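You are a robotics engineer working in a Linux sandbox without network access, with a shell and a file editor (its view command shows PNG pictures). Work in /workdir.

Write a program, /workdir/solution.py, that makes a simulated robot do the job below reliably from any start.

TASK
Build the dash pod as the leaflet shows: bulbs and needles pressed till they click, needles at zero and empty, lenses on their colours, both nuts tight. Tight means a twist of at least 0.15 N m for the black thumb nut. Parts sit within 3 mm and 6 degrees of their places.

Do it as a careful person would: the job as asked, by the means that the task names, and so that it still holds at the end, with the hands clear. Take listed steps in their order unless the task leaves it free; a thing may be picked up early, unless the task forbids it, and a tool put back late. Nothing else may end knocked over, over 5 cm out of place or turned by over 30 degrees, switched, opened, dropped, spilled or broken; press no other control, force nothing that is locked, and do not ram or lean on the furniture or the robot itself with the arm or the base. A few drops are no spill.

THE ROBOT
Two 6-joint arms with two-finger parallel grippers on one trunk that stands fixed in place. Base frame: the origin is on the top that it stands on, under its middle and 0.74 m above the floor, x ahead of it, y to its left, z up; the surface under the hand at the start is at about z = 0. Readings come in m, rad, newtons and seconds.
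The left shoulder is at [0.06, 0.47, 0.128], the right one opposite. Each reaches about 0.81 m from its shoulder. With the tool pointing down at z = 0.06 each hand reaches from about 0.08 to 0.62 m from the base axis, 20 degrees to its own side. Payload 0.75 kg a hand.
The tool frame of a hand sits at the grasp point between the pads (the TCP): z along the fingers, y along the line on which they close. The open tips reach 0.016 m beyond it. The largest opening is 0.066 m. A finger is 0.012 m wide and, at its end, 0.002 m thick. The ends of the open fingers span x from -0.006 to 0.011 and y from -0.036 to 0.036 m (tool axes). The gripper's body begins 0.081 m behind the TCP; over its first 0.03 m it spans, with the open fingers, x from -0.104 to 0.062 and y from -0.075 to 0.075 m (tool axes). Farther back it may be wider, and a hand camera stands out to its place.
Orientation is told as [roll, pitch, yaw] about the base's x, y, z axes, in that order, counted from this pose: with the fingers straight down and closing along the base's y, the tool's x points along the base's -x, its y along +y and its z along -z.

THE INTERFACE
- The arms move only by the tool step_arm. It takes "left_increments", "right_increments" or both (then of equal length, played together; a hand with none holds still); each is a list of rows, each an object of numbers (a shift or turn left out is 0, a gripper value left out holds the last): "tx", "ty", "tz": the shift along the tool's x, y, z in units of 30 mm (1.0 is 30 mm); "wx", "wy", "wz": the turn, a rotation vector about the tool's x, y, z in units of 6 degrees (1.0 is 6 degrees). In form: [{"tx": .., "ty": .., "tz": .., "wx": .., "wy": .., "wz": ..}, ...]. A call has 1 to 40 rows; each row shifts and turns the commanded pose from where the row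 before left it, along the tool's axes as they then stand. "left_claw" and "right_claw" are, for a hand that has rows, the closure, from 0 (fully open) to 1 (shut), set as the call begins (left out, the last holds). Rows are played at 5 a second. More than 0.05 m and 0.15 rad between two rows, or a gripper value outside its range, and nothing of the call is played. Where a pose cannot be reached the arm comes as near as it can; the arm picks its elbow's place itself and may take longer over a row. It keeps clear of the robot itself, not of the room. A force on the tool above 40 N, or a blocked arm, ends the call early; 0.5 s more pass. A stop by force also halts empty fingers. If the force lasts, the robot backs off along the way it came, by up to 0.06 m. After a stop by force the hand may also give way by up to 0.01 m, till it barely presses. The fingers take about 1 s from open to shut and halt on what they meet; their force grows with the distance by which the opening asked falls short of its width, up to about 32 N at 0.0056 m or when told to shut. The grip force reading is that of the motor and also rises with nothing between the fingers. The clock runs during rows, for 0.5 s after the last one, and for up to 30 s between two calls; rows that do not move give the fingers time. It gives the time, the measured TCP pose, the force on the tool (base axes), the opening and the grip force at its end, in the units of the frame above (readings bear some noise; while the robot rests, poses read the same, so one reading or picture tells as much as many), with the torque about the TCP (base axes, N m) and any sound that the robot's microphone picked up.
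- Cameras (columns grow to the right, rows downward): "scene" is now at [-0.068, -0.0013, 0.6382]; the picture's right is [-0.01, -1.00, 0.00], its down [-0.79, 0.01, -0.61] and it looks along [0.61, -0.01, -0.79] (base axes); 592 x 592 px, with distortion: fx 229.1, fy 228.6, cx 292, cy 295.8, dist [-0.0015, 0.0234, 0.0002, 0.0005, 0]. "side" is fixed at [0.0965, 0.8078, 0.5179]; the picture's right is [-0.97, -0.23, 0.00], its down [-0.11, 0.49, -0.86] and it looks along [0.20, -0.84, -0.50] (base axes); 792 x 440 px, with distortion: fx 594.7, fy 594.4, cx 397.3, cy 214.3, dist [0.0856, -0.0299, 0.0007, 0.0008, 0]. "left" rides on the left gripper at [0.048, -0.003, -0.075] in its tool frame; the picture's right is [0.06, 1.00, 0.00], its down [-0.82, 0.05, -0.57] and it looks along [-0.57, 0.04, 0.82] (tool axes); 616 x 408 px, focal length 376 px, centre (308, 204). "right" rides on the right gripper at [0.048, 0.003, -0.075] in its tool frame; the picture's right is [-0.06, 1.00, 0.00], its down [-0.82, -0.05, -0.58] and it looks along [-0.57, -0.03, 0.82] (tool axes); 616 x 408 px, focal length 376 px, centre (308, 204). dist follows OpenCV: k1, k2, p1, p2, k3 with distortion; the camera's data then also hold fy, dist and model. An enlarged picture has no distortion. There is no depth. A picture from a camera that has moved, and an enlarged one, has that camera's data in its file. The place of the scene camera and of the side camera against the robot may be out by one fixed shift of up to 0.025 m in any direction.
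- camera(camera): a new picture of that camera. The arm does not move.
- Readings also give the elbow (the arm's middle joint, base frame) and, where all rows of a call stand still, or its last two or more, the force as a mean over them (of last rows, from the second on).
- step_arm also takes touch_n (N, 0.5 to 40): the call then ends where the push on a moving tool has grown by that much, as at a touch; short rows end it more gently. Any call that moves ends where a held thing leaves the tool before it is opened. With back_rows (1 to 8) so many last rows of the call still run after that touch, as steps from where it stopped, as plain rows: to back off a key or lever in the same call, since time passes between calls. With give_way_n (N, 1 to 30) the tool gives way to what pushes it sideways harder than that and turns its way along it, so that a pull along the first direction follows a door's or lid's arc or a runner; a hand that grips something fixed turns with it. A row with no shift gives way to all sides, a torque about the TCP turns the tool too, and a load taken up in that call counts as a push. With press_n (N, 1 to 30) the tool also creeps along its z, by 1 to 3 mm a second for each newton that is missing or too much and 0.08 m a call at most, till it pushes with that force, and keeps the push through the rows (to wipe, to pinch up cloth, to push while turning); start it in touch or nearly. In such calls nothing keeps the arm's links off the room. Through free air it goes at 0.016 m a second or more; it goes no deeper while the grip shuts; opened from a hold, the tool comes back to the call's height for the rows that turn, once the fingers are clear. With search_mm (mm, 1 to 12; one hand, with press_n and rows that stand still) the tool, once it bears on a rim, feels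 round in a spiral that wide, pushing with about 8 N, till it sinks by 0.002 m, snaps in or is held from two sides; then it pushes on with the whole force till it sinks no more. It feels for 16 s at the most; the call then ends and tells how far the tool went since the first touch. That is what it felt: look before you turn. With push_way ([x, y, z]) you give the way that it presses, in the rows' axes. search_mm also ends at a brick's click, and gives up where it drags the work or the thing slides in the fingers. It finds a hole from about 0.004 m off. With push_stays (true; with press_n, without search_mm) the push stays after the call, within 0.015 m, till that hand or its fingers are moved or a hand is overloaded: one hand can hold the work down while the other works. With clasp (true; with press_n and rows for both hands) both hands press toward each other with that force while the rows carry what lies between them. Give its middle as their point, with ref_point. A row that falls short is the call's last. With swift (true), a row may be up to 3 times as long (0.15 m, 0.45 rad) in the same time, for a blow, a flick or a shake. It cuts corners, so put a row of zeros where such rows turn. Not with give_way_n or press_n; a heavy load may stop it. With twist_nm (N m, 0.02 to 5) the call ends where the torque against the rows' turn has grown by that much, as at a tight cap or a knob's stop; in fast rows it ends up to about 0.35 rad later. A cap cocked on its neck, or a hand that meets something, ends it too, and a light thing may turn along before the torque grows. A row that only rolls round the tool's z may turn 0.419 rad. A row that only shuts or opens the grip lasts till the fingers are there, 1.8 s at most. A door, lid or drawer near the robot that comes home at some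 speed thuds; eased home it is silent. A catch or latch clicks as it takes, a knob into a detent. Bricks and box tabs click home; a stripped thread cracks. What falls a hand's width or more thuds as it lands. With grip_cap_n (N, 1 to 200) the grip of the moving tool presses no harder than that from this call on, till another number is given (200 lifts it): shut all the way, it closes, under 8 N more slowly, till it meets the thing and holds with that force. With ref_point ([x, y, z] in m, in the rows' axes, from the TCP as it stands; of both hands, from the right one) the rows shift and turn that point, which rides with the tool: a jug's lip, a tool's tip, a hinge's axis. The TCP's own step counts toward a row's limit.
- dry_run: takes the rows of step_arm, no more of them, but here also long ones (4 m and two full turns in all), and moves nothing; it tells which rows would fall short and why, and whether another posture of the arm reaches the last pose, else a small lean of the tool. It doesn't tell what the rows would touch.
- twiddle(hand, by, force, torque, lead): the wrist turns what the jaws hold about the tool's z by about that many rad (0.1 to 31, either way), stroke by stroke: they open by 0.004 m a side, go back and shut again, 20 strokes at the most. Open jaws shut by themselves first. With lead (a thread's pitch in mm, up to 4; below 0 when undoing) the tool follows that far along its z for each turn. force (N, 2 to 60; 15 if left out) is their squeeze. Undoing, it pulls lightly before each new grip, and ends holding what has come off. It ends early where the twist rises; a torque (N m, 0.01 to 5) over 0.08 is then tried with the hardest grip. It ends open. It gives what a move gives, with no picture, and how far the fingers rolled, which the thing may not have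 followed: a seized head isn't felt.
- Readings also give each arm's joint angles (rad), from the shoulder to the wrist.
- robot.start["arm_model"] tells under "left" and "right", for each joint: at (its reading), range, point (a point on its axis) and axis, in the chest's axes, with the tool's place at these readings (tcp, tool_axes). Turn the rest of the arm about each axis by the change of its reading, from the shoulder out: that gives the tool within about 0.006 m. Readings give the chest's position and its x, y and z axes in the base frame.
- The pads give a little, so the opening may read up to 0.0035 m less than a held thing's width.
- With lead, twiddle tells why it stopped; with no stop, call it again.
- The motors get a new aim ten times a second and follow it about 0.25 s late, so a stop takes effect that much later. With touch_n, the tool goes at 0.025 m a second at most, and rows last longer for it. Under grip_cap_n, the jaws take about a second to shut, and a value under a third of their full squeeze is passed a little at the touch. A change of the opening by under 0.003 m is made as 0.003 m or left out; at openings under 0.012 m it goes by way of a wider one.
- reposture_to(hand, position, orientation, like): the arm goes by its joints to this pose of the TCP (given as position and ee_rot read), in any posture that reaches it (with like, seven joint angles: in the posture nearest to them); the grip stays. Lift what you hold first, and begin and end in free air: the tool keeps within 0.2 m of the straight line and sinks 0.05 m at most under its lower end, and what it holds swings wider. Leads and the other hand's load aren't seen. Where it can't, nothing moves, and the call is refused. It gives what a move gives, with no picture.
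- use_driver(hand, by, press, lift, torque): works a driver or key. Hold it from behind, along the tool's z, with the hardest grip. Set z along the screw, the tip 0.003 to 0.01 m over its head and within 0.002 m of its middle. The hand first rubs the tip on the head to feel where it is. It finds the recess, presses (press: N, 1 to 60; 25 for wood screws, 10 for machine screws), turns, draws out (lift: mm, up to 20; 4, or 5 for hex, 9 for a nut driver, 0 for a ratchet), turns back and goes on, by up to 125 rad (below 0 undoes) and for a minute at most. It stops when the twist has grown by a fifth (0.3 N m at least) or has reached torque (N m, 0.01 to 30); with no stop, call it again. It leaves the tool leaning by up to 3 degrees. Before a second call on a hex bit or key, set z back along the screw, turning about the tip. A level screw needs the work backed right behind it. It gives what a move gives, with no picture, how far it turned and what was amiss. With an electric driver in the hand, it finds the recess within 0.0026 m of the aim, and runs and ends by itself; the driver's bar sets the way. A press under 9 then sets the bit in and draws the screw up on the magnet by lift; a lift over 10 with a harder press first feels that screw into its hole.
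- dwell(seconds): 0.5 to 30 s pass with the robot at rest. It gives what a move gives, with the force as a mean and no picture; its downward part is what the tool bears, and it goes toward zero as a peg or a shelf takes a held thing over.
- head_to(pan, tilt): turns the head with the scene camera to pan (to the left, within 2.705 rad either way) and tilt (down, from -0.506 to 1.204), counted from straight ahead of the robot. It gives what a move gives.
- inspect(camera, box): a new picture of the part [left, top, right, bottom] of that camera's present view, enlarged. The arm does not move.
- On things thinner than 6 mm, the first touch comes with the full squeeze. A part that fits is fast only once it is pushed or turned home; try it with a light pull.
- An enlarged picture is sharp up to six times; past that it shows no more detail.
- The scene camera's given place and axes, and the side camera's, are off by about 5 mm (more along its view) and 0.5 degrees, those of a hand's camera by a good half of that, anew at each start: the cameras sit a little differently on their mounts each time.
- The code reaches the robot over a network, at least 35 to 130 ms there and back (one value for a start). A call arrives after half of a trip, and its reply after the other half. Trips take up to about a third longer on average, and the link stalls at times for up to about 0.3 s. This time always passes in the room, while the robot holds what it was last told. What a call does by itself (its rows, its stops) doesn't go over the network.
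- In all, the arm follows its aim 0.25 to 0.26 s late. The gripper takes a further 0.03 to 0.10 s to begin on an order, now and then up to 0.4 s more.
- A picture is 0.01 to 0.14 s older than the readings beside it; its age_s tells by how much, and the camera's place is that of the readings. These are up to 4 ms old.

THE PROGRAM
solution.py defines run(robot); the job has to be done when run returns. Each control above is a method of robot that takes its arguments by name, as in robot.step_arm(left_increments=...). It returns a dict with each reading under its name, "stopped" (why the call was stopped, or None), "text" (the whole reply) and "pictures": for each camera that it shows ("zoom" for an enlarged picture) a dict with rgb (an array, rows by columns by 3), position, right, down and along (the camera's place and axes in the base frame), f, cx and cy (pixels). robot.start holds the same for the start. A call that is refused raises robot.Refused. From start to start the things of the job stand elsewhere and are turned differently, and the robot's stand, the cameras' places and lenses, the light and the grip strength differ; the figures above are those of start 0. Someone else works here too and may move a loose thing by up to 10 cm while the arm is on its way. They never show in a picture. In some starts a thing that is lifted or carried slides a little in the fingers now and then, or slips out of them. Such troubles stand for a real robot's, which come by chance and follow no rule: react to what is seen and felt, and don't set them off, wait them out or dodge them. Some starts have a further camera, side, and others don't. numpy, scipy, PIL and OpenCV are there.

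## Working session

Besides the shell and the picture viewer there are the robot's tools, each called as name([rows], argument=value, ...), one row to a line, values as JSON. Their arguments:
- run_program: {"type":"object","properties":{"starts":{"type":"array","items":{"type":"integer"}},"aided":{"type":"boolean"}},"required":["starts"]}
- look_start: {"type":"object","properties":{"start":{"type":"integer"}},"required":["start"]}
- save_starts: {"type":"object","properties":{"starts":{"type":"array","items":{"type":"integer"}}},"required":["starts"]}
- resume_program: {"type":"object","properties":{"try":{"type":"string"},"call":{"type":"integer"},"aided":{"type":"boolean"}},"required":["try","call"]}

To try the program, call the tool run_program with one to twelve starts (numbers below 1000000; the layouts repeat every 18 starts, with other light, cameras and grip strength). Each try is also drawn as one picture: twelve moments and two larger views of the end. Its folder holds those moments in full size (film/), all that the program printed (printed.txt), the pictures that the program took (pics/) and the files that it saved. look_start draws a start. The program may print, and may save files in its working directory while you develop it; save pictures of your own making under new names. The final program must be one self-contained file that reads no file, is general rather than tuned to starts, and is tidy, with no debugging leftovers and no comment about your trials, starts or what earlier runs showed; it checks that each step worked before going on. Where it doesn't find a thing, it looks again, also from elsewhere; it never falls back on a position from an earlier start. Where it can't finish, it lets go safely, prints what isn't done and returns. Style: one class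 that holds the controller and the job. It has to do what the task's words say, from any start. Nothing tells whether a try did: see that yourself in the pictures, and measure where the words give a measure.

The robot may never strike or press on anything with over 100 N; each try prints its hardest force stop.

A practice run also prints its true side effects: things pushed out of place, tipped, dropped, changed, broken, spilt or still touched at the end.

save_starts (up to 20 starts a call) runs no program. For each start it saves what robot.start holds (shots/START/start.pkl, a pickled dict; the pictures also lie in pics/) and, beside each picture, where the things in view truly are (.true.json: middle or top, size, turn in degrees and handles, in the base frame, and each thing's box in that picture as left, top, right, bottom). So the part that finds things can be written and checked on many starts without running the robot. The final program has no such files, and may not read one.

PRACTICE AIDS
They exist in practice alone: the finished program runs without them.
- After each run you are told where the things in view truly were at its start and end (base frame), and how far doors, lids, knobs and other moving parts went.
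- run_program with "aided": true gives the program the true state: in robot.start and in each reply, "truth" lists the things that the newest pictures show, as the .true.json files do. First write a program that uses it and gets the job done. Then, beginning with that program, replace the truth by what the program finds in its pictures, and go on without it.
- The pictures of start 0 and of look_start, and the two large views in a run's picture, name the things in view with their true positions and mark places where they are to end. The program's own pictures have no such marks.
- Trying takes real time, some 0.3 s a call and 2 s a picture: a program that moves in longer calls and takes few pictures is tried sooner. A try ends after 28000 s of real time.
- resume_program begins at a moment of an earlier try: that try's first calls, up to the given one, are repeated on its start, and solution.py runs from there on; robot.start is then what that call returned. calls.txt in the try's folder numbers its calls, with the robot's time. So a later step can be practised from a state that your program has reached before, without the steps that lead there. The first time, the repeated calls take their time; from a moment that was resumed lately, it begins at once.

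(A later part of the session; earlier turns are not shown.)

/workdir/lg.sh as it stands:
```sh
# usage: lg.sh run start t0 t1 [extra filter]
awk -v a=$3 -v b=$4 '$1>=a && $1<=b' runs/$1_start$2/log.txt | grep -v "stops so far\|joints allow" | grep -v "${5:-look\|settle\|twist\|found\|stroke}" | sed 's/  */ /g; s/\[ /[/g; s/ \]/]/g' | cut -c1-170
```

```bash
cd /workdir && cat src/75_nut.py src/80_job.py src/11_arm.py devx.py
```

```text
    # ------------------------------------------------------------ the nuts

    @staticmethod
    def wound_back(arm, tools):
        """Which of these tool poses leaves the wrist free for a whole stroke."""
        return np.nan_to_num(np.abs(joints_for(arm, tools)[:, 5] - arm.side * STROKE / 2), nan=9.0).argmin()

    def start_nut(self, arm, part, seat):
        """Sets a nut on its stud and turns it till the thread holds it against a light pull."""
        tips = shift(z=THREAD) @ seat @ spin('z', FINE_TURNS)
        tip = tips[self.wound_back(arm, tips @ inverse(part.grip))]
        self.travel(arm, joints_for(arm, shift(z=24.0) @ tip @ inverse(part.grip)))
        self.check_grip(arm, part)
        for _ in range(3):
            self.glide(arm, shift(z=9.0) @ tip @ inverse(part.grip), 5)
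            self.check_grip(arm, part)
            self.settle(arm, tip @ inverse(part.grip), (0.6, 0.6, 3), part.grip, 8)
            self.push(arm, tip @ inverse(part.grip), 3)
            self.note('pushed', arm, part, tip, 3)
            before = self.tool(arm)[2, 3]
            self.roll(arm, STROKE, 0.2)
            self.push(arm, self.tool(arm), -5)
            sunk = before - self.tool(arm)[2, 3]
            self.note('sunk', sunk, arm.force)
            self.ease(arm)
            if sunk > 0:
                arm.held, part.pose, part.clicked = None, shift(z=THREAD - PITCH) @ part.seat, True
                return
            self.glide(arm, shift(z=9.0) @ self.tool(arm), 5)
            self.roll(arm, -STROKE, 0.3)
        raise Trouble('the nut does not take the thread')

    def regrip_nut(self, arm, part):
        """Opens the hand, winds the wrist back and takes hold of the nut on its stud again."""
        tools = part.pose @ shift(z=6.5) @ spin('z', FINE_TURNS) @ DOWN @ shift(-0.7, 0.0, -TIP)
        tool = tools[self.wound_back(arm, tools)]
        self.jaws(arm, 33, rows=4)
        if np.linalg.norm(gap(self.tool(arm), tool)[:3]) < 10:
            self.roll(arm, arm.side * (arm.q[5] - joints_for(arm, tool)[5]), 0.39)
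        else:
            self.travel(arm, joints_for(arm, shift(z=25.0) @ tool))
            self.look(arm)
            self.glide(arm, shift(z=8.0) @ tool, 5)
        self.look(arm)
        self.settle(arm, tool, (1.0, 1.0, 1.5), tries=4)
        self.jaws(arm, 0, rows=5)
        if abs(arm.width - part.kind.width + 1.2) > 2.5:
            raise Trouble('the nut is not between the fingers')
        self.ease(arm)

    def feel_turn(self, arm, twists):
        """One stroke in small steps; says whether it ended because the twist had grown to that of a tight nut."""
        grown = 0.0
        while arm.side * arm.aim_q[5] > -STROKE / 2:
            self.roll(arm, 0.06 if grown > 0.1 else 0.2, 0.25, rest=0)
            before, grown = grown, arm.torque[2] - np.median(twists)
            self.note('twist', '%.2f %.2f lag %.0f' % (arm.torque[2], grown, 1000 * (arm.aim_q - arm.q)[5]), self.tool(arm)[:3, 3])
            if grown > TIGHT + 0.1 or min(before, grown) > TIGHT + 0.03:
                return True
            twists += [arm.torque[2]] * int(grown < 0.1)
        return False

    def tighten(self, part):
        """Runs a nut down its thread, stroke by stroke, till it is tight."""
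        arm, twists = self.arms[int(part.seat[1, 3] < 0)], []
        arm = min(self.arms, key=lambda other: (self.parked(other), other is not arm))
        self.remap()
        for _ in range(12):
            self.regrip_nut(arm, part)
            left = part.pose[2, 3] - part.seat[2, 3]
            if left > 2 * PITCH:
                self.roll(arm, STROKE, 0.3)
                twists.append(arm.torque[2])
                self.note('stroke', left, arm.torque[2], self.tool(arm)[:3, 3])
            elif self.feel_turn(arm, twists or [arm.torque[2]]):
                part.pose = part.seat
                self.ease(arm)
                self.jaws(arm, 33, rows=4)
                self.glide(arm, shift(z=30.0) @ self.tool(arm))
                return self.check_seat(arm, part)
            part.pose = shift(z=max(left - PITCH * STROKE / (2 * np.pi), 0.0)) @ part.seat
            self.ease(arm)
        raise Trouble('the nut does not get tight')

    # ------------------------------------------------------------ the job

    def next_part(self):
        return next((part for part in self.parts if not part.done), self.parts[-1])

    def mount(self, part):
        """Does what is still to be done for a part to be in its seat and fast."""
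        self.get_ready()
        if any(part is other for other in self.lost()):
            self.hunt(part)
        if not part.clicked and (part.pose is None or not self.seated(part)):
            self.bring(part)
        if part.kind.name == 'nut':
            self.tighten(part)
        if part.kind.clicks and not part.clicked and self.seated(part):
            self.press(part)
        if not (part.clicked if part.kind.clicks else self.seated(part)):
            raise Trouble('the %s is not home in its seat' % part.kind.name)
        part.done = True

    def withdraw(self, arm):
        """Gets a hand clear of the work; it keeps a part only if it still has a proper hold of it."""
        if self.parked(arm) and arm.held is None:
            return
        if not self.holds(arm):
            arm.held = None
            self.jaws(arm, min(66.0, arm.width + 2 * PLAY + 2), rows=4)
        self.glide(arm, raised(self.tool(arm), np.clip(130 - self.tool(arm)[2, 3], 5, 60)), 6, free=False)

    def recover(self, tries):
        """Gets ready for another try: a part that is still held is put down after two failures."""
        for arm in self.arms:
            self.shunned.append(self.tool(arm))
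            self.withdraw(arm)
            if arm.held is not None and tries > 1:
                self.remap()
                self.set_down(arm, arm.held)
        if all(arm.held is None for arm in self.arms):
            self.survey()

    def persist(self, step, limit):
        """Tries a step again and again, with ever more varied grasps; says whether it worked."""
        self.shunned = []
        for tries in range(limit):
            self.unrest = 1.5 * max(tries - 1, 0)
            try:
                if tries and self.leaflet is not None:
                    self.recover(tries)
                step()
                return True
            except (Trouble, self.robot.Refused) as trouble:
                print('Trouble: %s' % trouble)
                self.note('TROUBLE', trouble)
        return False

    def get_ready(self):
        """Finds the bench and the parts and calibrates the hands, as far as that is still to be done."""
        if self.leaflet is None:
            for arm in self.arms:
                self.park(arm)
            self.find_bench()
            self.survey()
        for arm in self.arms:
            if arm.white is None:
                self.calibrate(arm)

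    def leave(self):
        """Puts down what is still held and takes both hands away."""
        for arm in self.arms:
            if arm.held is not None:
                self.remap()
                self.set_down(arm, arm.held)
        for arm in self.arms:
            self.park(arm)

    def build(self):
        for part in self.parts:
            if not self.persist(lambda: self.mount(part), 12):
                break
        self.persist(self.leave, 3)
        missing = [part.kind.name for part in self.parts if not (part.done and self.seated(part))]
        print('Not done: ' + ', '.join(missing) if missing else 'The dash pod is built.')


def gravity_torques(side, q):
    """Torque (N m) that the arm's weight puts on each joint."""
    *joints, tool = links(side, q)
    elbow, wrist = joints[2][..., :3, 3], joints[4][..., :3, 3]
    weights = [(8.0, elbow), (4.4, wrist), (7.4, tool[..., :3, 3] - 90 * tool[..., :3, 2])]
    torques = []
    for i, joint in enumerate(joints):
        axis = joint[..., :3, 1] if i in (1, 2, 4) else -side * joint[..., :3, 2]
        lever = sum(weight * (place - joint[..., :3, 3]) for weight, place in weights[min(max(i - 1, 0), 2):])
        torques.append((axis[..., 1] * lever[..., 0] - axis[..., 0] * lever[..., 1]) / 1000)
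    return np.stack(torques, -1)


# The errors of an arm: where the bench lies (6), joint offsets (6), sag of the joints (6), the
# pose of the hand on the wrist (6), and what is left over in the present posture (6).
ERROR_SPREAD = np.r_[25, 25, 2, 0.002, 0.002, 0.03, [0.04] * 6, 0, 0.002, 0.004, 0.005, 0.005, 0,
                     [1.0] * 3, [0.005] * 3, [0.2] * 3, [0.0008] * 3]


def true_pose(arm, q, errors=None):
    """Where the tool really is, in the bench frame, when the joints read q."""
    errors = arm.errors if errors is None else errors
    bent = q + errors[6:12] + errors[12:18] * gravity_torques(arm.side, q)
    return nudge(np.eye(4), errors[:6]) @ arm.base @ forward(arm.side, bent) @ hand_error(errors)


def hand_error(errors):
    return nudge(np.eye(4), errors[18:24] + errors[24:])


def joints_for(arm, tool):
    """What the joints have to read for the tool to be at these poses of the bench frame."""
    base = nudge(np.eye(4), arm.errors[:6]) @ arm.base
    q = backward(arm.side, inverse(base) @ tool @ inverse(hand_error(arm.errors))) - arm.errors[6:12]
    return q - arm.errors[12:18] * gravity_torques(arm.side, q)


def in_range(q, margin=0.0):
    """Whether postures keep clear of the joints' ends and of the straight wrist."""
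    return np.all((q > JOINT_LOW + margin) & (q < JOINT_HIGH - margin), -1)


# A joint stays behind its aim by a sag and by friction, both of which grow with its load.
STIFFNESS = np.array([43.0, 265.0, 227.0, 10.4, 37.0, 10.4])
PUSH_STIFFNESS = np.array([55.0, 250.0, 220.0, 55.0, 70.0, 30.0])
LAG_GUESS = np.r_[[0.0] * 6, [-0.4] * 6, 0.0018, 0.005, 0.004, 0.0025, 0.0028, 0.0018, [0.3] * 6]
LAG_SPREAD = np.r_[0.0005, 0.003, 0.003, 0.001, 0.001, 0.001, [0.35] * 6,
                   0.0007, 0.003, 0.002, 0.001, 0.001, 0.001, [0.2] * 6]


def lag_terms(side, q, way):
    """The matrix that turns an arm's lag figures into each joint's lag when it moves that way."""
    load = gravity_torques(side, q) / STIFFNESS
    return np.hstack([np.eye(6), np.diag(load), np.diag(way), np.diag(way * np.abs(load))])


def kalman(mean, spread, terms, surprise, noise):
    gain = np.linalg.solve(terms @ spread @ terms.T + noise, terms @ spread).T
    spread = spread - gain @ terms @ spread
    return mean + gain @ surprise, (spread + spread.T) / 2


import zlib,resource,pickle,time,os,json
np.set_printoptions(precision=2,suppress=True,linewidth=200)
MR=np.array([1,1,1,1e3,1e3,1e3]); DG=np.array([1,1,1,57.3,57.3,57.3])
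ORG={s:o for ss,o in (((0,7,10,14),(350,-10)),((1,2,13,16),(350,-60)),((4,6,8),(350,40)),((3,11),(350,90)),((9,17),(250,-10)),((12,),(300,-10)),((5,),(300,40)),((15,),(300,40))) for s in ss}
def overlay(view,kind,pose,H,size=300):
    e=shown_edges(view,kind,pose,H); c=project(view,carry(pose,kind.skin)); s=np.ptp(c,axis=0).max()*1.5+20; lo=(c.min(0)+c.max(0))/2-s/2; sc=size/s
    im=cv2.warpAffine((255*(view.image[:,:,::-1]/255)**.8).astype(np.uint8),np.array([[sc,0,-lo[0]*sc],[0,sc,-lo[1]*sc]]),(size,size),flags=cv2.INTER_CUBIC)
    for a in (project(view,e[:,:3])-lo)*sc: cv2.circle(im,tuple((a*16).astype(int).tolist()),8,(0,255,0),-1,cv2.LINE_AA,4)
    return im
def pack(v): return dict(vars(v),image=cv2.imencode('.jpg',v.image.round().astype(np.uint8),[1,97])[1],covered=cv2.imencode('.png',v.covered)[1],sighting=None)
def unpack(d): return Record(**dict(d,image=cv2.imdecode(d['image'],1).astype(np.float32),covered=cv2.imdecode(d['covered'],0)))
class Dev(DashPodBuilder):
    keep=False
    def __init__(s,robot):
        s.st=int(os.getcwd().split('start')[-1]); s.log=[]; s.t0=time.time(); s.f=open('log.txt','w'); s.n=0; os.makedirs('ov',exist_ok=True)
        if 'left' not in robot.start.get('pictures',{}):
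            robot.start['pictures']={c:robot.camera(camera=c)['pictures'][c] for c in('left','right')}
        super().__init__(robot)
    def p(s,*a): print('%.0f'%s.reply['time'],*a,file=s.f,flush=True)
    def take_in(s,reply):
        super().take_in(reply)
        x={k:v for k,v in reply.items() if not k.startswith(('left_','right_','chest','head','left j','right j')) and k not in('time','text','pictures','truth','arm_model') and v and k!='arm_model'}
        x={k:v for k,v in x.items() if k not in('arm_model','stops so far') and 'joints allow' not in k}
        if x: s.p('   REPLY',x)
    def note(s,tag,*a):
        if not isinstance(tag,str):
            view,expected=a; s.p('   look',tag.name,'share %.2f'%view.share,gap(expected,view.pose)*MR); return
        if tag in('refit','grip','seat'):
            part,views,fit,old,spread=a; pose,share=fit.pose,fit.share; M=shift(*part.kind.middle); s.n+=1
            if s.keep or share<.5: s.log.append(dict(kind='fit',n=s.n,tag=tag,name=part.kind.name,views=[pack(v) for v in views],H=zlib.compress(s.heights.astype(np.float16).tobytes(),1),old=old,new=pose,spread=spread,truth=s.near(part,pose)))
            im=np.hstack([overlay(v,part.kind,pose,s.heights,240) for v in views]); cv2.putText(im,'%d %s %.2f'%(s.n,tag,share),(3,30),0,.5,(0,0,255),1); cv2.imwrite('ov/%03d.jpg'%s.n,im)
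            s.p(tag,'#%d'%s.n,part.kind.name,'s%.2f l%.2f c%.2f'%(share,fit.last,fit.colour),[len(shown_edges(v,part.kind,pose,s.heights)) for v in views],'moved',(gap(old@M,pose@M)*DG).round(1),'at',pose[:3,3].round(1),s.err(part,pose))
        elif tag=='found':
            part,view,fit=a; s.n+=1; im=overlay(view,part.kind,fit.pose,s.heights); cv2.putText(im,'%d found %.2f %.2f'%(s.n,fit.share,fit.colour),(3,14),0,.5,(0,0,255),1); cv2.imwrite('ov/%03d.jpg'%s.n,im)
            s.p('found #%d'%s.n,part.kind.name,carry(fit.pose,part.kind.middle[None])[0],'lean %.0f share %.2f col %.2f'%(np.degrees(np.arccos(np.clip(fit.pose[2,2],-1,1))),fit.share,fit.colour))
        elif tag in('at grasp','closed'): s.p(tag,gap(a[1],s.tool(a[0]))*DG,'w %.1f'%a[0].width,'F',a[0].force)
        elif tag in('over','pushed'): s.log.append(dict(kind='push',tag=tag,F=a[3:],**{k:getattr(a[0],k) for k in('side','q','aim_q','force','torque','lag')})); s.p(tag,*a[3:],gap(a[2],s.tool(a[0])@a[1].grip)*DG,'w %.1f'%a[0].width,'F',a[0].force)
        else: s.p(tag,*a)
    last={}
    def snap(s,camera,box=None):
        r=s.robot.camera(camera=camera) if box is None else s.robot.inspect(camera=camera,box=[float(e) for e in box])
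        tr=r.get('truth'); s.last=(tr['things'] if isinstance(tr,dict) else tr) or []
        return r['pictures'][camera if box is None else 'zoom']
    def near(s,part,pose):
        names={'bulb':'dash bulb','nut':'black thumb nut','cover':'dash pod cover'}; n=names.get(part.kind.name,part.kind.name.replace(' lens',' lamp lens'))
        c=carry(pose,part.kind.middle[None])[0]
        return min((dict(c=np.array(t['centre'])*1e3-np.r_[ORG[s.st%18],0],tilt=t.get('tilt'),yaw=t.get('yaw')) for t in s.last if t['name']==n),key=lambda t:np.linalg.norm(t['c']-c),default=None)
    def err(s,part,pose):
        t=s.near(part,pose)
        if not t: return ''
        e=carry(pose,part.kind.middle[None])[0]-t['c']
        return 'err %s tilt %.0f/%s yaw %.0f/%s%s'%(e.round(1),np.degrees(np.arccos(np.clip(pose[2,2],-1,1))),t['tilt'],np.degrees(np.arctan2(pose[1,0],pose[0,0])),t['yaw'],' BAD'*int(np.linalg.norm(e)>2.5))
    def truth(s):
        tr=s.robot.camera(camera='scene')['truth']; tr=tr['things'] if isinstance(tr,dict) else tr
        for t in tr: t['c']=np.array(t['centre'])*1e3-np.r_[ORG[s.st%18],0]
        return tr
    def mount(s,part):
        s.p('=====',part.kind.name); super().mount(part); M=shift(*part.kind.middle); s.p('DONE',part.kind.name,gap(part.seat@M,part.pose@M)*DG,'real %.0f cpu %.0f'%(time.time()-s.t0,time.process_time()))
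    def panorama(s):
        v=super().panorama(); cv2.imwrite('ov/pano_%04d.jpg'%s.reply['time'],cv2.resize(v.image[:,:,::-1].astype(np.uint8),None,fx=.6,fy=.6,interpolation=cv2.INTER_AREA)); return v
    def save(s): pickle.dump(s.log,open('log.pkl','wb'))
    def dump(s):
        s.take_in(s.robot.dwell(seconds=0.5)); s.p('DUMP',s.reply['time'])
        d=dict(arms=[dict(vars(a),held=[p is a.held for p in s.parts]) for a in s.arms],other={k:v for k,v in vars(s).items() if k in('ground','scene','leaflet')},parts=[{k:v for k,v in vars(p).items() if k not in('kind','seat')} for p in s.parts])
        d['other']['ground']=s.ground.astype(np.float16)
        import gzip; pickle.dump(d,gzip.open('st_%.1f.pkl'%s.reply['time'],'wb',1))
    def load(s):
        import glob,gzip
        f=min(sorted(glob.glob('/workdir/runs/*_start%d/st_*.pkl'%s.st))[::-1],key=lambda f:abs(float(f.split('st_')[-1][:-4])-s.reply['time'])); s.p('LOAD',f); d=pickle.load(gzip.open(f,'rb')); vars(s).update(d['other']); s.ground=s.ground.astype(np.float32)
        for a,b in zip(s.arms+s.parts,d['arms']+d['parts']): vars(a).update(b)
        for a in s.arms: a.held=next((p for p,h in zip(s.parts,a.held) if h),None)
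        s.remap()
    def begin(s):
        if s.robot.start['time']>5: return s.load()
        s.get_ready()
        s.dump()
    def tr(s,part):
        names={'bulb':'dash bulb','nut':'black thumb nut','cover':'dash pod cover'}; n=names.get(part.kind.name,part.kind.name.replace(' lens',' lamp lens'))
        c=carry(part.seat if part.pose is None else part.pose,part.kind.middle[None])[0]
        t=min((t for t in s.truth() if t['name']==n),key=lambda t:np.linalg.norm(t['c']-c),default=None)
        s.p('TRUTH',n,*((t['c'],t['tilt'],t['yaw']) if t else ()),'clicked',part.clicked)
```

```bash
cd /workdir && sh lg.sh 039 88 500 620 | cut -c1-210 | head -70
```

```text
509 seat #57 bulb s0.78 l0.71 c0.71 [106, 88] moved [-0.1 0.1 0.5 0.1 0.9 0.2] at [-27.2 51.1 27.5] err [-0.1 0.1 0.7] tilt 1/0 yaw 0/119.0
509 DONE bulb [-0.06 0.12 0.53 0.14 0.87 0.2] real 545 cpu 39
509 ===== orange lens
509 grasp orange lens left lean 20 cost 3.5 
515 refit #58 orange lens s0.81 l0.77 c0.91 [106, 110] moved [-0.1 -0.1 0.1 -0.1 -0.1 -0.] at [-35. 212.1 11.9] err [-0.1 0. 0.2] tilt 0/0 yaw 74/-90.0
519 refit #59 orange lens s0.75 l0.69 c0.76 [106, 110] moved [-0. 0.1 0. 0. -0.1 -0.] at [-35. 212.1 12.] err [-0.1 0.1 0.2] tilt 0/0 yaw 74/-90.0
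526 closed [0.53 -0.47 -0.31 -0.09 0.18 -0.01] w 19.4 F [2.11 -1.49 3.53]
529 grip #60 orange lens s0.63 l0.54 c0.63 [49, 76] moved [0.1 0.1 -0.2 -0.1 0. 0.] at [-35.1 210.6 42.5] err [-0.2 -0.3 -0.2] tilt 0/1 yaw 73/-90.0
540 grip #61 orange lens s0.64 l0.64 c0.56 [0, 76] moved [0. -0. 0.1 -0.2 -0.4 0.] at [-28.3 -50.6 74.] err [-0.4 0.5 0.2] tilt 0/0 yaw 180/16.0
540 TROUBLE the orange lens has slid in the hand
540 TROUBLE the left arm cannot go straight to its goal
540 TROUBLE the left arm cannot go straight to its goal
540 TROUBLE the left arm cannot go straight to its goal
540 TROUBLE the left arm cannot go straight to its goal
540 TROUBLE the left arm cannot go straight to its goal
540 TROUBLE the left arm cannot go straight to its goal
540 TROUBLE the left arm cannot go straight to its goal
540 TROUBLE the left arm cannot go straight to its goal
540 TROUBLE the left arm cannot go straight to its goal
540 TROUBLE the left arm cannot go straight to its goal
540 TROUBLE the left arm cannot go straight to its goal
540 station [-100.42 51.44 12.01] [-0. -0. 1.] False
563 END real 592 cpu 42 rss 263
```

```bash
cd /workdir && grep -n "=====\|TROUBLE" runs/039_start91/log.txt | cut -c1-160
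```

```text
1:0 ===== bulb
62:184 ===== bulb
88:237 TROUBLE the bulb sits askew in the hand
89:242 ===== bulb
116:319 ===== bulb
157:426 ===== bulb
201:537 ===== bulb
258:682 ===== orange lens
262:688 TROUBLE the orange lens is not where it was
274:699 ===== orange lens
303:775 ===== red lens
333:847 ===== blue lens
356:898 TROUBLE the blue lens has not gone into its seat
357:902 ===== blue lens
375:944 ===== green lens
400:1003 ===== fuel gauge
435:1093 ===== speedometer
470:1178 ===== short needle
500:1237 ===== long needle
526:1294 ===== cover
553:1361 ===== nut
584:1464 TROUBLE the left arm was stopped: stopped in row 4 (left hand): the force on the tool changed by as much as was asked; the commanded pose now lies on t
585:1467 ===== nut
622:1619 TROUBLE the nut is not between the fingers
626:1630 ===== nut
640:1680 TROUBLE the left hand could not be calibrated
642:1690 ===== nut
665:1790 TROUBLE the right arm has no free way
667:1797 ===== nut
674:1824 TROUBLE the nut is not between the fingers
676:1836 ===== nut
683:1860 TROUBLE the nut is not between the fingers
685:1872 ===== nut
755:1976 ===== nut
759:1986 TROUBLE the nut is not where it was
761:1999 ===== nut
765:2006 TROUBLE the nut is not where it was
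767:2016 ===== nut
771:2024 TROUBLE the nut is not where it was
773:2034 ===== nut
777:2044 TROUBLE the nut is not where it was
779:2055 ===== nut
783:2064 TROUBLE the nut is not where it was
785:2076 ===== nut
789:2083 TROUBLE the nut is not where it was
791:2092 ===== nut
795:2101 TROUBLE the nut is not where it was
797:2111 ===== nut
801:2123 TROUBLE the nut is not where it was
803:2137 ===== nut
807:2146 TROUBLE the nut is not where it was
809:2157 ===== nut
813:2167 TROUBLE the nut is not where it was
815:2180 ===== nut
819:2189 TROUBLE the nut is not where it was
821:2200 ===== nut
825:2207 TROUBLE the nut is not where it was
```

```bash
cd /workdir && sed -n 553,690p runs/039_start91/log.txt | sed 's/  */ /g' | cut -c1-190
```

```text
1361 ===== nut
1361 grasp nut right lean 10 cost 21.3 
1368 look right share 0.00 [0. 0. 0. 0. 0. 0.]
1368 refit #154 nut s0.56 l0.29 c0.84 [149, 131] moved [ 0.1 0. -0. -0. -0. -0. ] at [ -24.3 -339.7 12.4] err [-0.3 0.4 0.4] tilt 0/0 yaw -25/-128.0
1372 look right share 0.00 [0. 0. 0. 0. 0. 0.]
1372 refit #155 nut s0.55 l0.35 c0.87 [149, 130] moved [-0.1 -0. 0. -0. 0. -0. ] at [ -24.4 -339.7 12.4] err [-0.4 0.3 0.4] tilt 0/0 yaw -25/-128.0
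1376 settle [-0.25 -3.54 0.63] [0. 0. 0.] [2.2 0. 4.6]
1379 settle [-0.83 -2.77 -0.73] [-0.15 -1.5 0.38] [1.4 0.5 4. ]
1381 settle [ 0.97 -0.64 0.62] [-0.65 -3. -0.07] [2.2 0.5 4.3]
1383 closed [-0.83 1.07 -0.66 0.83 0.16 -0.26] w 22.4 F [-0.46 0.63 2.98]
1385 look right share 0.00 [0. 0. 0. 0. 0. 0.]
1385 grip #156 nut s0.58 l0.56 c0.81 [81, 85] moved [ 0.1 -0. -0.2 -0.1 -0.1 -0. ] at [ -25. -337.1 41.8] err [-0.1 -0.2 0.8] tilt 1/1 yaw -25/-129.0
1385 station [-99.21 60.29 12.61] [ 0. -0. 1.] False
1395 look right share 0.83 [-0.23 0.07 0.02 0.98 0.59 0.74]
1407 grasp nut left lean 0 cost -97.2 
1426 look left share 0.92 [-0.06 0.3 0.21 -0.03 0.55 -1. ]
1426 refit #157 nut s0.48 l0.48 c0.61 [0, 132] moved [ 0.3 0.1 -0. 0. 0. 0. ] at [-97.9 62.2 12.9] err [0.1 0.2 0.9] tilt 0/0 yaw -16/91.0
1430 look left share 0.83 [-0.36 0.36 -0.84 1.58 0.34 2.5 ]
1430 refit #158 nut s0.49 l0.49 c0.82 [0, 133] moved [-0.2 0. -0.3 -0.1 0.3 -0.2] at [-98.2 62.2 12.6] err [-0.2 0.2 0.6] tilt 0/0 yaw -16/91.0
1434 settle [-2.21 0.41 1.41] [0. 0. 0.] [ 1.3 -2.2 3.9]
1437 settle [ 0.98 0.6 -0.38] [-1.33 0.25 0.85] [0.5 0.5 3.5]
1439 closed [-1.42 -0.46 -0.36 0.21 -0.55 0.04] w 22.4 F [-0.88 2.38 2.3 ]
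1442 look left share 0.77 [ 0.26 0.58 0.26 0.86 0.22 -0.78]
1442 grip #159 nut s0.55 l0.55 c0.74 [0, 87] moved [-0. 0. -0.2 -0. 0. 0. ] at [-98.1 62.3 39.8] err [-0.2 0.2 -0.2] tilt 1/1 yaw -16/91.0
1454 look left share 0.81 [-0.12 0.25 -0.09 0.86 0.61 -0.67]
1454 grip #160 nut s0.52 l0.52 c0.80 [0, 87] moved [ 0. 0. -0.1 0.1 0. 0. ] at [ 25. 92.8 101.1] err [-0.1 -0.2 0.1] tilt 1/1 yaw -75/32.0
1456 look left share 0.81 [-0.21 -0.11 -0.2 -0.55 -1.01 0.61]
1456 grip #161 nut s0.47 l0.47 c0.86 [0, 87] moved [ 0. 0. -0.1 -0. 0. -0. ] at [23.7 94.8 79.2] err [-0.3 -0.2 0.2] tilt 0/0 yaw -75/32.0
1458 settle [ 0.91 2.48 -1.48] [0. 0. 0.] [ 0.7 -1.8 4.3]
1461 settle [-0.76 1.42 -1.44] [ 0.54 1.49 -0.89] [ 1.6 -2.5 3.5]
1463 REPLY {'stopped': "stopped in row 4 (left hand): the force on the tool changed by as much as was asked; the commanded pose now lies on the row's line, as far along as the tool got", 'st
1464 TROUBLE the left arm was stopped: stopped in row 4 (left hand): the force on the tool changed by as much as was asked; the commanded pose now lies on the row's line, as far along as the
1467 ===== nut
1469 look left share 0.81 [-0.08 0.36 0. 0.32 -0.6 0.42]
1469 grip #162 nut s0.49 l0.49 c0.84 [0, 88] moved [-0.1 0.4 0.2 0. 0. 0. ] at [25.2 96.4 90.2] err [ 0.2 -0.6 1.2] tilt 1/1 yaw -75/28.0
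1471 look left share 0.83 [ 0.06 0.3 -0.08 0.26 -0.14 1.46]
1471 grip #163 nut s0.51 l0.51 c0.88 [0, 88] moved [ 0. 0.1 -0. -0. 0. 0. ] at [25.1 96.5 77.3] err [ 0.1 -0.6 1.3] tilt 1/1 yaw -75/28.0
1474 settle [ 0.36 -0.43 -0.57] [0. 0. 0.] [ 0.7 -0.8 16. ]
1475 pushed 3 [-0.4 0.37 0.46 0.2 0.25 0.09] w 22.1 F [ 1.4 -1.7 19.7]
1483 sunk 1.9927102068241709 [ 0.2 1. -2.7]
1490 look left share 0.82 [ 0.35 -0.85 0.31 0.1 0.55 -0.27]
1493 settle [ 1.92 -0.58 9.1 ] [0. 0. 0.] [ 1.2 -2.3 3.4]
1496 settle [ 0.51 -0.05 6.78] [ 1.15 -0.35 1.5 ] [ 0.8 -2.5 3.5]
1500 settle [ 0.58 -0.51 7.58] [ 1.46 -0.38 3. ] [ 1.7 -3.1 3.1]
1503 settle [-0.67 -1.9 6.65] [ 1.81 -0.69 4.5 ] [ 2.3 -4.3 2.7]
1510 stroke 6.25 0.07 [24.26 96.84 85.88]
1518 look left share 0.87 [ 0.38 -0.77 0.35 -0.01 0.18 0.11]
1520 settle [ 1.24 1.19 11.27] [0. 0. 0.] [ 2.2 -3.9 2.9]
1524 settle [ 1.63 -0.99 8.8 ] [0.74 0.71 1.5 ] [ 3.6 -4.5 2.9]
1527 settle [-0.29 -1.67 6.39] [1.72 0.12 3. ] [-2.8 3.1 1.2]
1531 settle [ 0.32 -0.38 4.48] [ 1.55 -0.89 4.5 ] [ 0.4 -0.5 2.7]
1538 stroke 5.13591539835673 0.05 [25.04 96.33 87.31]
1545 look left share 0.77 [ 0.45 -0.64 0.33 -0.02 -0.28 0.92]
1547 settle [ 1.94 -1.74 11.05] [0. 0. 0.] [-5.4 6.6 -1.4]
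1551 settle [-1.85 0.84 6.62] [ 1.17 -1.05 1.5 ] [ 2.5 -1.9 3.7]
1554 settle [ 0.67 -0.47 6.12] [ 0.06 -0.55 3. ] [ 2.2 -4.3 1.9]
1557 settle [-0.01 -0.84 4.94] [ 0.46 -0.83 4.5 ] [ 2. -3. 3.3]
1565 stroke 4.021830796713459 0.06 [24.64 96.68 85.01]
1572 look left share 0.84 [-0.37 0.81 -0.44 -0.36 -1.06 1.08]
1575 settle [ 1.48 -0.51 10.97] [0. 0. 0.] [ 1.5 -3.3 3. ]
1578 settle [0.19 1.1 6.77] [ 0.89 -0.3 1.5 ] [ 1.8 -1.3 3.7]
1581 settle [ 0.96 -1.4 12.01] [1.01 0.36 3. ] [ 4.8 -8.4 2.2]
1585 settle [-1.67 -2.49 7.13] [ 1.58 -0.48 4.5 ] [ 3.4 -3.8 2.7]
1592 stroke 2.907746195070189 0.04 [22.85 97.91 82.17]
1600 look left share 0.14 [-0.66 -0.47 0.66 3.18 3.44 2.24]
1604 settle [19.9 12.65 10.37] [0. 0. 0.] [-5.6 -1.5 6.4]
1608 settle [16.91 10.47 3.95] [1.5 1.5 1.5] [-0.5 -9.7 12.6]
1612 settle [16. 7.78 0.71] [3. 3. 3.] [-1.2 -6.8 13.5]
1617 settle [14.52 6.89 -2.7 ] [4.5 4.5 3.43] [-2.6 -4.4 15.3]
1619 TROUBLE the nut is not between the fingers
1630 foot 0.8553539514541626 [-14.12 4.12 -0. ]
1630 foot 0.8218822479248047 [-12.59 -0.22 -0. ]
1630 found #164 nut [-100.15 -336.52 19.43] lean 1 share 0.69 col 0.81
1630 ===== nut
1680 look left share 0.30 [-11.44 0.71 -0.72 -7.43 7.37 -0.23]
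1680 look left share 0.23 [-26.21 7.84 -0.72 -37.26 -46.17 10.96]
1680 look left share 0.27 [ 0.99 -3.24 8.85 18.67 5.04 -3.38]
1680 look left share 0.44 [ 0.55 -4.54 3.01 7.34 1.55 0.9 ]
1680 look left share 0.30 [ -7.03 -11.04 5.24 26.1 -13.62 17.1 ]
1680 look left share 0.36 [ 2.68 -20.08 2.88 -3.83 16.42 8.89]
1680 look left share 0.19 [-27.16 -24.02 10.58 -37.58 2.59 -17.45]
1680 look left share 0.44 [ 7.66 29.68 -10.65 -11.7 50.92 -5.45]
1680 look left share 0.21 [ 0.05 -19.95 -5.1 -26.32 1.41 11.04]
1680 look left share 0.22 [ 6.65 3.46 -11.35 -12.02 -14.73 19.94]
1680 look left share 0.33 [-14.27 -13.31 -6.87 23.62 -44.02 25.72]
1680 look left share 0.27 [ 1.96 19.4 7.19 -4.36 45.48 46.04]
1680 look left share 0.17 [15.24 -4.05 -6.56 -7.35 5.37 40.34]
1680 TROUBLE the left hand could not be calibrated
1690 found #165 nut [-100.19 -336.53 19.44] lean 1 share 0.72 col 0.82
1690 ===== nut
1734 look left share 0.55 [ 6.66 14.19 -4.17 -52.31 25.88 0.42]
1734 look left share 0.06 [-26.22 -30.83 -13.05 9.61 -1.85 -71.02]
1734 look left share 0.20 [-12.61 2.01 -6.55 -11.67 -58.67 38.82]
1734 look left share 0.22 [-13.79 -1.71 -2.14 -8.14 -57.36 -30.95]
1734 look left share 0.34 [-19.76 -24.57 0.4 65.26 -60.83 20.16]
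1734 look left share 0.49 [-15.37 -1.74 -13.25 7.32 2.31 25.1 ]
1734 look left share 0.45 [ -1.97 -25.28 -3.62 -15.59 -6.98 2.25]
1734 look left share 0.23 [ 20.94 3.63 -1.31 10.31 -9.42 -44.12]
1734 look left share 0.19 [ 22.79 -8.61 33.67 18.24 -52.92 -10.79]
1734 look left share 0.47 [ 10.03 4.48 -0.05 0.18 -9.62 -48.85]
1734 look left share 0.45 [ -1.76 1.63 1.7 -12.29 -10.63 -3.49]
1786 look right share 0.06 [-75.86 -31.94 22.57 -24.81 26.44 -91.54]
1786 look right share 0.23 [ -1.05 23.91 9.83 13.05 -11.36 -5.43]
1786 look right share 0.23 [ 0.68 3.09 9.83 -11.57 14.57 3.53]
1786 look right share 0.72 [ 5.7 -5.54 -10.11 -5.09 31.86 1.82]
1786 look right share 0.34 [ -0.02 3.44 5.72 10.22 -12.76 -1.18]
1786 look right share 0.42 [ -8.27 -22.49 11.36 -13.21 -41.29 4.51]
1786 look right share 0.72 [ -7.12 18.3 -1.37 4.87 -42.32 -5.81]
1786 look right share 0.54 [-2.28 -0.15 1.57 4.46 -9.01 16.29]
1786 look right share 0.23 [ -1.85 -22.52 -26.56 3.67 75.38 11.06]
1786 look right share 0.55 [-14.96 16.57 2.4 4.82 21.89 20.79]
1786 look right share 0.10 [-0.22 -0.23 -0.02 -1.18 0.47 0.17]
1790 TROUBLE the right arm has no free way
1797 found #166 nut [-100.17 -336.53 19.44] lean 1 share 0.69 col 0.81
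1797 ===== nut
1808 look left share 0.15 [ -9.46 -10.45 10.1 -52.02 27.03 4.3 ]
1810 look left share 0.12 [ 10.86 -16.83 -7.76 0.67 -8.93 12.72]
1812 settle [-0.45 0.03 3.45] [0. 0. 0.] [-6. 7.2 -0.3]
1815 settle [-0.14 0.87 -1.19] [-0.27 0.02 1.5 ] [ 0.9 -2.1 3. ]
1818 settle [ 0.67 -0.42 1.63] [-0.36 0.54 0.79] [ 2.8 -4.1 2.6]
1822 settle [ 0.45 -0.65 2.66] [0.05 0.29 1.76] [-9.2 13.6 -2.8]
1824 TROUBLE the nut is not between the fingers
1836 found #167 nut [-100.22 -336.45 19.43] lean 1 share 0.69 col 0.82
1836 ===== nut
1847 look left share 0.86 [ -8.09 -10.25 14.02 -50.06 -36.65 -4.68]
1849 look left share 0.39 [-1.5 2.05 0.43 2.08 4.48 0.06]
1851 settle [ 0.92 -0.97 -3.99] [0. 0. 0.] [ 4.6 -7.2 12.3]
1854 settle [ 0.44 -0.25 -3.84] [ 0.55 -0.58 -0.3 ] [ 4.4 -7. 12.3]
1856 settle [ 0.63 -0.19 -3.97] [ 0.82 -0.73 -0.6 ] [-2.6 2.2 6.9]
1858 settle [-0.26 0.32 -3.82] [ 1.19 -0.85 -2.1 ] [ 3.6 -6. 12.7]
1860 TROUBLE the nut is not between the fingers
1872 found #168 nut [-100.19 -336.49 19.44] lean 1 share 0.71 col 0.82
1872 ===== nut
1883 look left share 0.38 [-1.38 2.7 0.04 2.14 4.15 -0.02]
1885 look left share 0.43 [-1.34 2.28 1.04 1.71 3.63 1.01]
1887 settle [ 1.06 -1.65 -4.25] [0. 0. 0.] [-3. 5.1 6.2]
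1890 settle [-0.84 0.25 1.19] [ 0.64 -0.99 -1.5 ] [ 1.9 -2.6 3.5]
1893 settle [ 0.16 -0.3 1.93] [ 0.13 -0.84 -0.79] [-1.1 1.8 1.5]
```

```bash
cd /workdir && sed -n 750,770p runs/039_start91/log.txt | sed 's/  */ /g' | cut -c1-220; cat src/10_geom.py | sed -n 1,117p
```

```text
1962 twist 0.24 0.21 lag -33 [20.05 94.69 88.17]
1963 twist 0.33 0.30 lag -41 [20.2 95.08 88.18]
1968 look left share 0.63 [ 1.34 0.34 -0.68 -0.85 -5.16 -2.23]
1976 seat #169 nut s0.19 l0.25 c0.09 [144, 132] moved [-0.6 0.4 1.1 -0.1 -0.1 -0. ] at [25.4 96.4 66.4] err [-12.6 2.4 1.4] tilt 0/0 yaw -0/20.0 BAD
1976 DONE nut [-0.62 0.44 1.11 -0.06 -0.14 -0. ] real 2567 cpu 124
1976 ===== nut
1976 grasp nut right lean 0 cost 2.6 
1986 look right share 0.00 [0. 0. 0. 0. 0. 0.]
1986 refit #170 nut s0.42 l0.02 c0.27 [142, 133] moved [-0.6 2. -0.8 -0.4 -0.1 -0.3] at [-100.7 -334.6 11.6] err [-4.8 1.5 -0.4] tilt 1/0 yaw -27/118.0 BAD
1986 TROUBLE the nut is not where it was
1999 found #171 nut [ -99.94 -336.88 19.43] lean 1 share 0.69 col 0.80
1999 ===== nut
1999 grasp nut right lean 0 cost 2.7 
2006 look right share 0.00 [0. 0. 0. 0. 0. 0.]
2006 refit #172 nut s0.42 l0.02 c0.16 [144, 133] moved [ 0. 0. 0. -0. -0. 0.] at [ -99.8 -336.9 12.4] err [-3.9 -0.9 0.4] tilt 1/0 yaw -35/118.0 BAD
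2006 TROUBLE the nut is not where it was
2016 found #173 nut [-100. -336.9 19.43] lean 1 share 0.69 col 0.81
2016 ===== nut
2016 grasp nut right lean 0 cost 2.7 
2024 look right share 0.00 [0. 0. 0. 0. 0. 0.]
2024 refit #174 nut s0.47 l0.09 c0.70 [144, 133] moved [ 0.8 -0.9 -1.5 0.5 -0.5 -0.1] at [ -99.1 -337.8 10.9] err [-3.2 -1.8 -1.1] tilt 1/0 yaw -57/118.0 BAD
"""Builds the dash pod: five bulbs, four lenses, two gauges, two needles, the cover and two nuts.

Lengths are in mm. Poses are 4 x 4 matrices in the bench frame, whose origin lies on the table
under the middle of the board. Both arms and all cameras are tied to that frame by fitting the
edges of the board and the pod to their pictures.
"""
from types import SimpleNamespace as Record

import cv2
import numpy as np
from scipy.spatial import ConvexHull
from scipy.spatial.transform import Rotation

cv2.setNumThreads(1)


# ---------------------------------------------------------------- geometry

def shift(x=0.0, y=0.0, z=0.0):
    x, y, z = np.broadcast_arrays(x, y, z)
    pose = np.tile(np.eye(4), x.shape + (1, 1))
    pose[..., :3, 3] = np.stack([x, y, z], -1)
    return pose


def spin(axis, angle):
    """Turn about the axis 'x', 'y' or 'z' by an angle (or an array of angles) in radians."""
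    i, j = {'x': (1, 2), 'y': (2, 0), 'z': (0, 1)}[axis]
    pose = np.tile(np.eye(4), np.shape(angle) + (1, 1))
    pose[..., i, i] = pose[..., j, j] = np.cos(angle)
    pose[..., j, i] = np.sin(angle)
    pose[..., i, j] = -np.sin(angle)
    return pose


def frame(rotation, position):
    pose = np.eye(4)
    pose[:3, :3], pose[:3, 3] = rotation, position
    return pose


def inverse(pose):
    return np.linalg.inv(pose)


def carry(pose, points):
    """Points (n x 3) given in the frame of a pose, or of many poses, in the outer frame."""
    return points @ np.swapaxes(pose[..., :3, :3], -1, -2) + pose[..., None, :3, 3]


def nudge(pose, step):
    """Shifts a pose by step[:3] and turns it about its own origin by step[3:], in outer axes."""
    return frame(Rotation.from_rotvec(step[3:]).as_matrix() @ pose[:3, :3], pose[:3, 3] + step[:3])


def gap(start, end):
    """The step that nudges one pose into another."""
    turn = end[..., :3, :3] @ np.swapaxes(start[..., :3, :3], -1, -2)
    return np.concatenate([end[..., :3, 3] - start[..., :3, 3], Rotation.from_matrix(turn).as_rotvec()], -1)


def unit(vector):
    return vector / (np.linalg.norm(vector, axis=-1, keepdims=True) + 1e-12)


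def wrap(angle):
    return (angle + np.pi) % (2 * np.pi) - np.pi


# ---------------------------------------------------------------- the arms

DOWN = np.diag([-1.0, 1.0, -1.0, 1.0])
UPPER_ARM, ELBOW_BEND = np.hypot(59.55, 300.0), np.arctan2(59.55, 300.0)
FOREARM, HAND = 300.0, 199.7
JOINT_LOW = np.array([-3.05, -1.81, 0.45, -3.0, 0.25, -3.0])
JOINT_HIGH = np.array([3.05, 1.22, 3.05, 3.0, 2.15, 3.0])
PARK = np.array([-0.55, -0.7, 2.25, 0.0, 1.45, 0.0])


def links(side, q):
    """Frames of the six joints and the tool in the base frame; side is 1 (left) or -1 (right)."""
    q = np.moveaxis(q, -1, 0)
    waist = shift(60.0, 470.0 * side, 128.0) @ spin('z', -side * q[0])
    shoulder = waist @ spin('y', q[1])
    elbow = shoulder @ shift(59.55, 0.0, 300.0) @ spin('y', q[2])
    forearm = elbow @ shift(z=FOREARM) @ spin('z', -side * q[3])
    wrist = forearm @ spin('y', q[4])
    roll = wrist @ spin('z', -side * q[5])
    return waist, shoulder, elbow, forearm, wrist, roll, roll @ shift(z=HAND)


def forward(side, q):
    return links(side, q)[-1]


def backward(side, tool):
    """Joint angles for tool poses; NaN where out of reach."""
    x, y, z = np.moveaxis(tool[..., :3, 3] - HAND * tool[..., :3, 2] - (60.0, 470.0 * side, 128.0), -1, 0)
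    heading, reach = np.arctan2(y, x), np.hypot(x, y)
    cosine = (reach ** 2 + z ** 2 - UPPER_ARM ** 2 - FOREARM ** 2) / (2 * UPPER_ARM * FOREARM)
    elbow = np.arccos(np.where(np.abs(cosine) < 1, cosine, np.nan))
    lift = np.arctan2(reach, z) - np.arctan2(FOREARM * np.sin(elbow), UPPER_ARM + FOREARM * cosine)
    rest = np.swapaxes(spin('z', heading) @ spin('y', lift + elbow), -1, -2) @ tool
    return np.stack([-side * heading, lift - ELBOW_BEND, elbow + ELBOW_BEND,
                     -side * np.arctan2(rest[..., 1, 2], rest[..., 0, 2]),
                     np.arccos(np.clip(rest[..., 2, 2], -1, 1)),
                     -side * np.arctan2(rest[..., 2, 1], -rest[..., 2, 0])], -1)


def jacobian(side, q):
    """Tool step (mm, rad) for each radian of each joint."""
    *joints, tool = links(side, q)
    axes = [joint[..., :3, 1] if i in (1, 2, 4) else -side * joint[..., :3, 2] for i, joint in enumerate(joints)]
    return np.stack([np.concatenate([np.cross(axis, tool[..., :3, 3] - joint[..., :3, 3]), axis], -1)
                     for axis, joint in zip(axes, joints)], -1)
```

```bash
cd /workdir && grep -n "reposture" runs/0*/calls.txt | cut -c1-260 | tail -12; awk '$0 ~ /146[0-9]\./' runs/039_start91/calls.txt | cut -c1-260 | head -20; grep -n "REPLY" runs/039_start91/log.txt | grep -v "snap\|click" | cut -c1-700 | head
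```

```text
runs/015_start25/calls.txt:166:166 214.6 s reposture_to
runs/015_start25/calls.txt:169:169 218.3 s reposture_to
runs/015_start25/calls.txt:172:172 221.1 s reposture_to
runs/015_start25/calls.txt:175:175 223.9 s reposture_to
runs/015_start25/calls.txt:176:176 226.5 s reposture_to
runs/028_start0/calls.txt:5:5 6.0 s reposture_to
runs/029_start64/calls.txt:162:162 274.6 s reposture_to
runs/029_start67/calls.txt:657:657 1024.2 s reposture_to
runs/029_start67/calls.txt:682:682 1046.5 s reposture_to
runs/029_start67/calls.txt:707:707 1069.1 s reposture_to
runs/029_start67/calls.txt:732:732 1091.6 s reposture_to
runs/039_start91/calls.txt:841:841 1464.2 s reposture_to
839 1461.3 s step_arm
840 1463.4 s step_arm
841 1464.2 s reposture_to
842 1467.4 s step_arm
843 1469.2 s step_arm
844 1469.3 s inspect
845 1469.4 s camera
583:1463    REPLY {'stopped': "stopped in row 4 (left hand): the force on the tool changed by as much as was asked; the commanded pose now lies on the row's line, as far along as the tool got", 'stopped in row 4 (left hand)': "the force on the tool changed by as much as was asked; the commanded pose now lies on the row's line, as far along as the tool got"}
```

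```bash
cd /workdir; grep -h "REPLY" runs/03[0-9]_start*/log.txt | grep stopped | sed 's/^[0-9]* *REPLY//' | sed 's/row [0-9]*/row N/' | cut -c1-330 | sort | uniq -c | sort -rn | head
```

```text
      1  {'stopped': 'stopped in row N (right hand): the force on the tool passed its limit at 40 N (the readings are from after the stop); the commanded pose is now the measured one', 'stopped in row 7 (right hand)': 'the force on the tool passed its limit at 40 N (the readings are from after the stop); the commanded pose is now the me
      1  {'stopped': 'stopped in row N (left hand): the force on the tool passed its limit at 56 N (the readings are from after the stop); the commanded pose is now the measured one', 'stopped in row 5 (left hand)': 'the force on the tool passed its limit at 56 N (the readings are from after the stop); the commanded pose is now the meas
      1  {'stopped': "stopped in row N (left hand): the force on the tool changed by as much as was asked; the commanded pose now lies on the row's line, as far along as the tool got", 'stopped in row 4 (left hand)': "the force on the tool changed by as much as was asked; the commanded pose now lies on the row's line, as far along as th
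```

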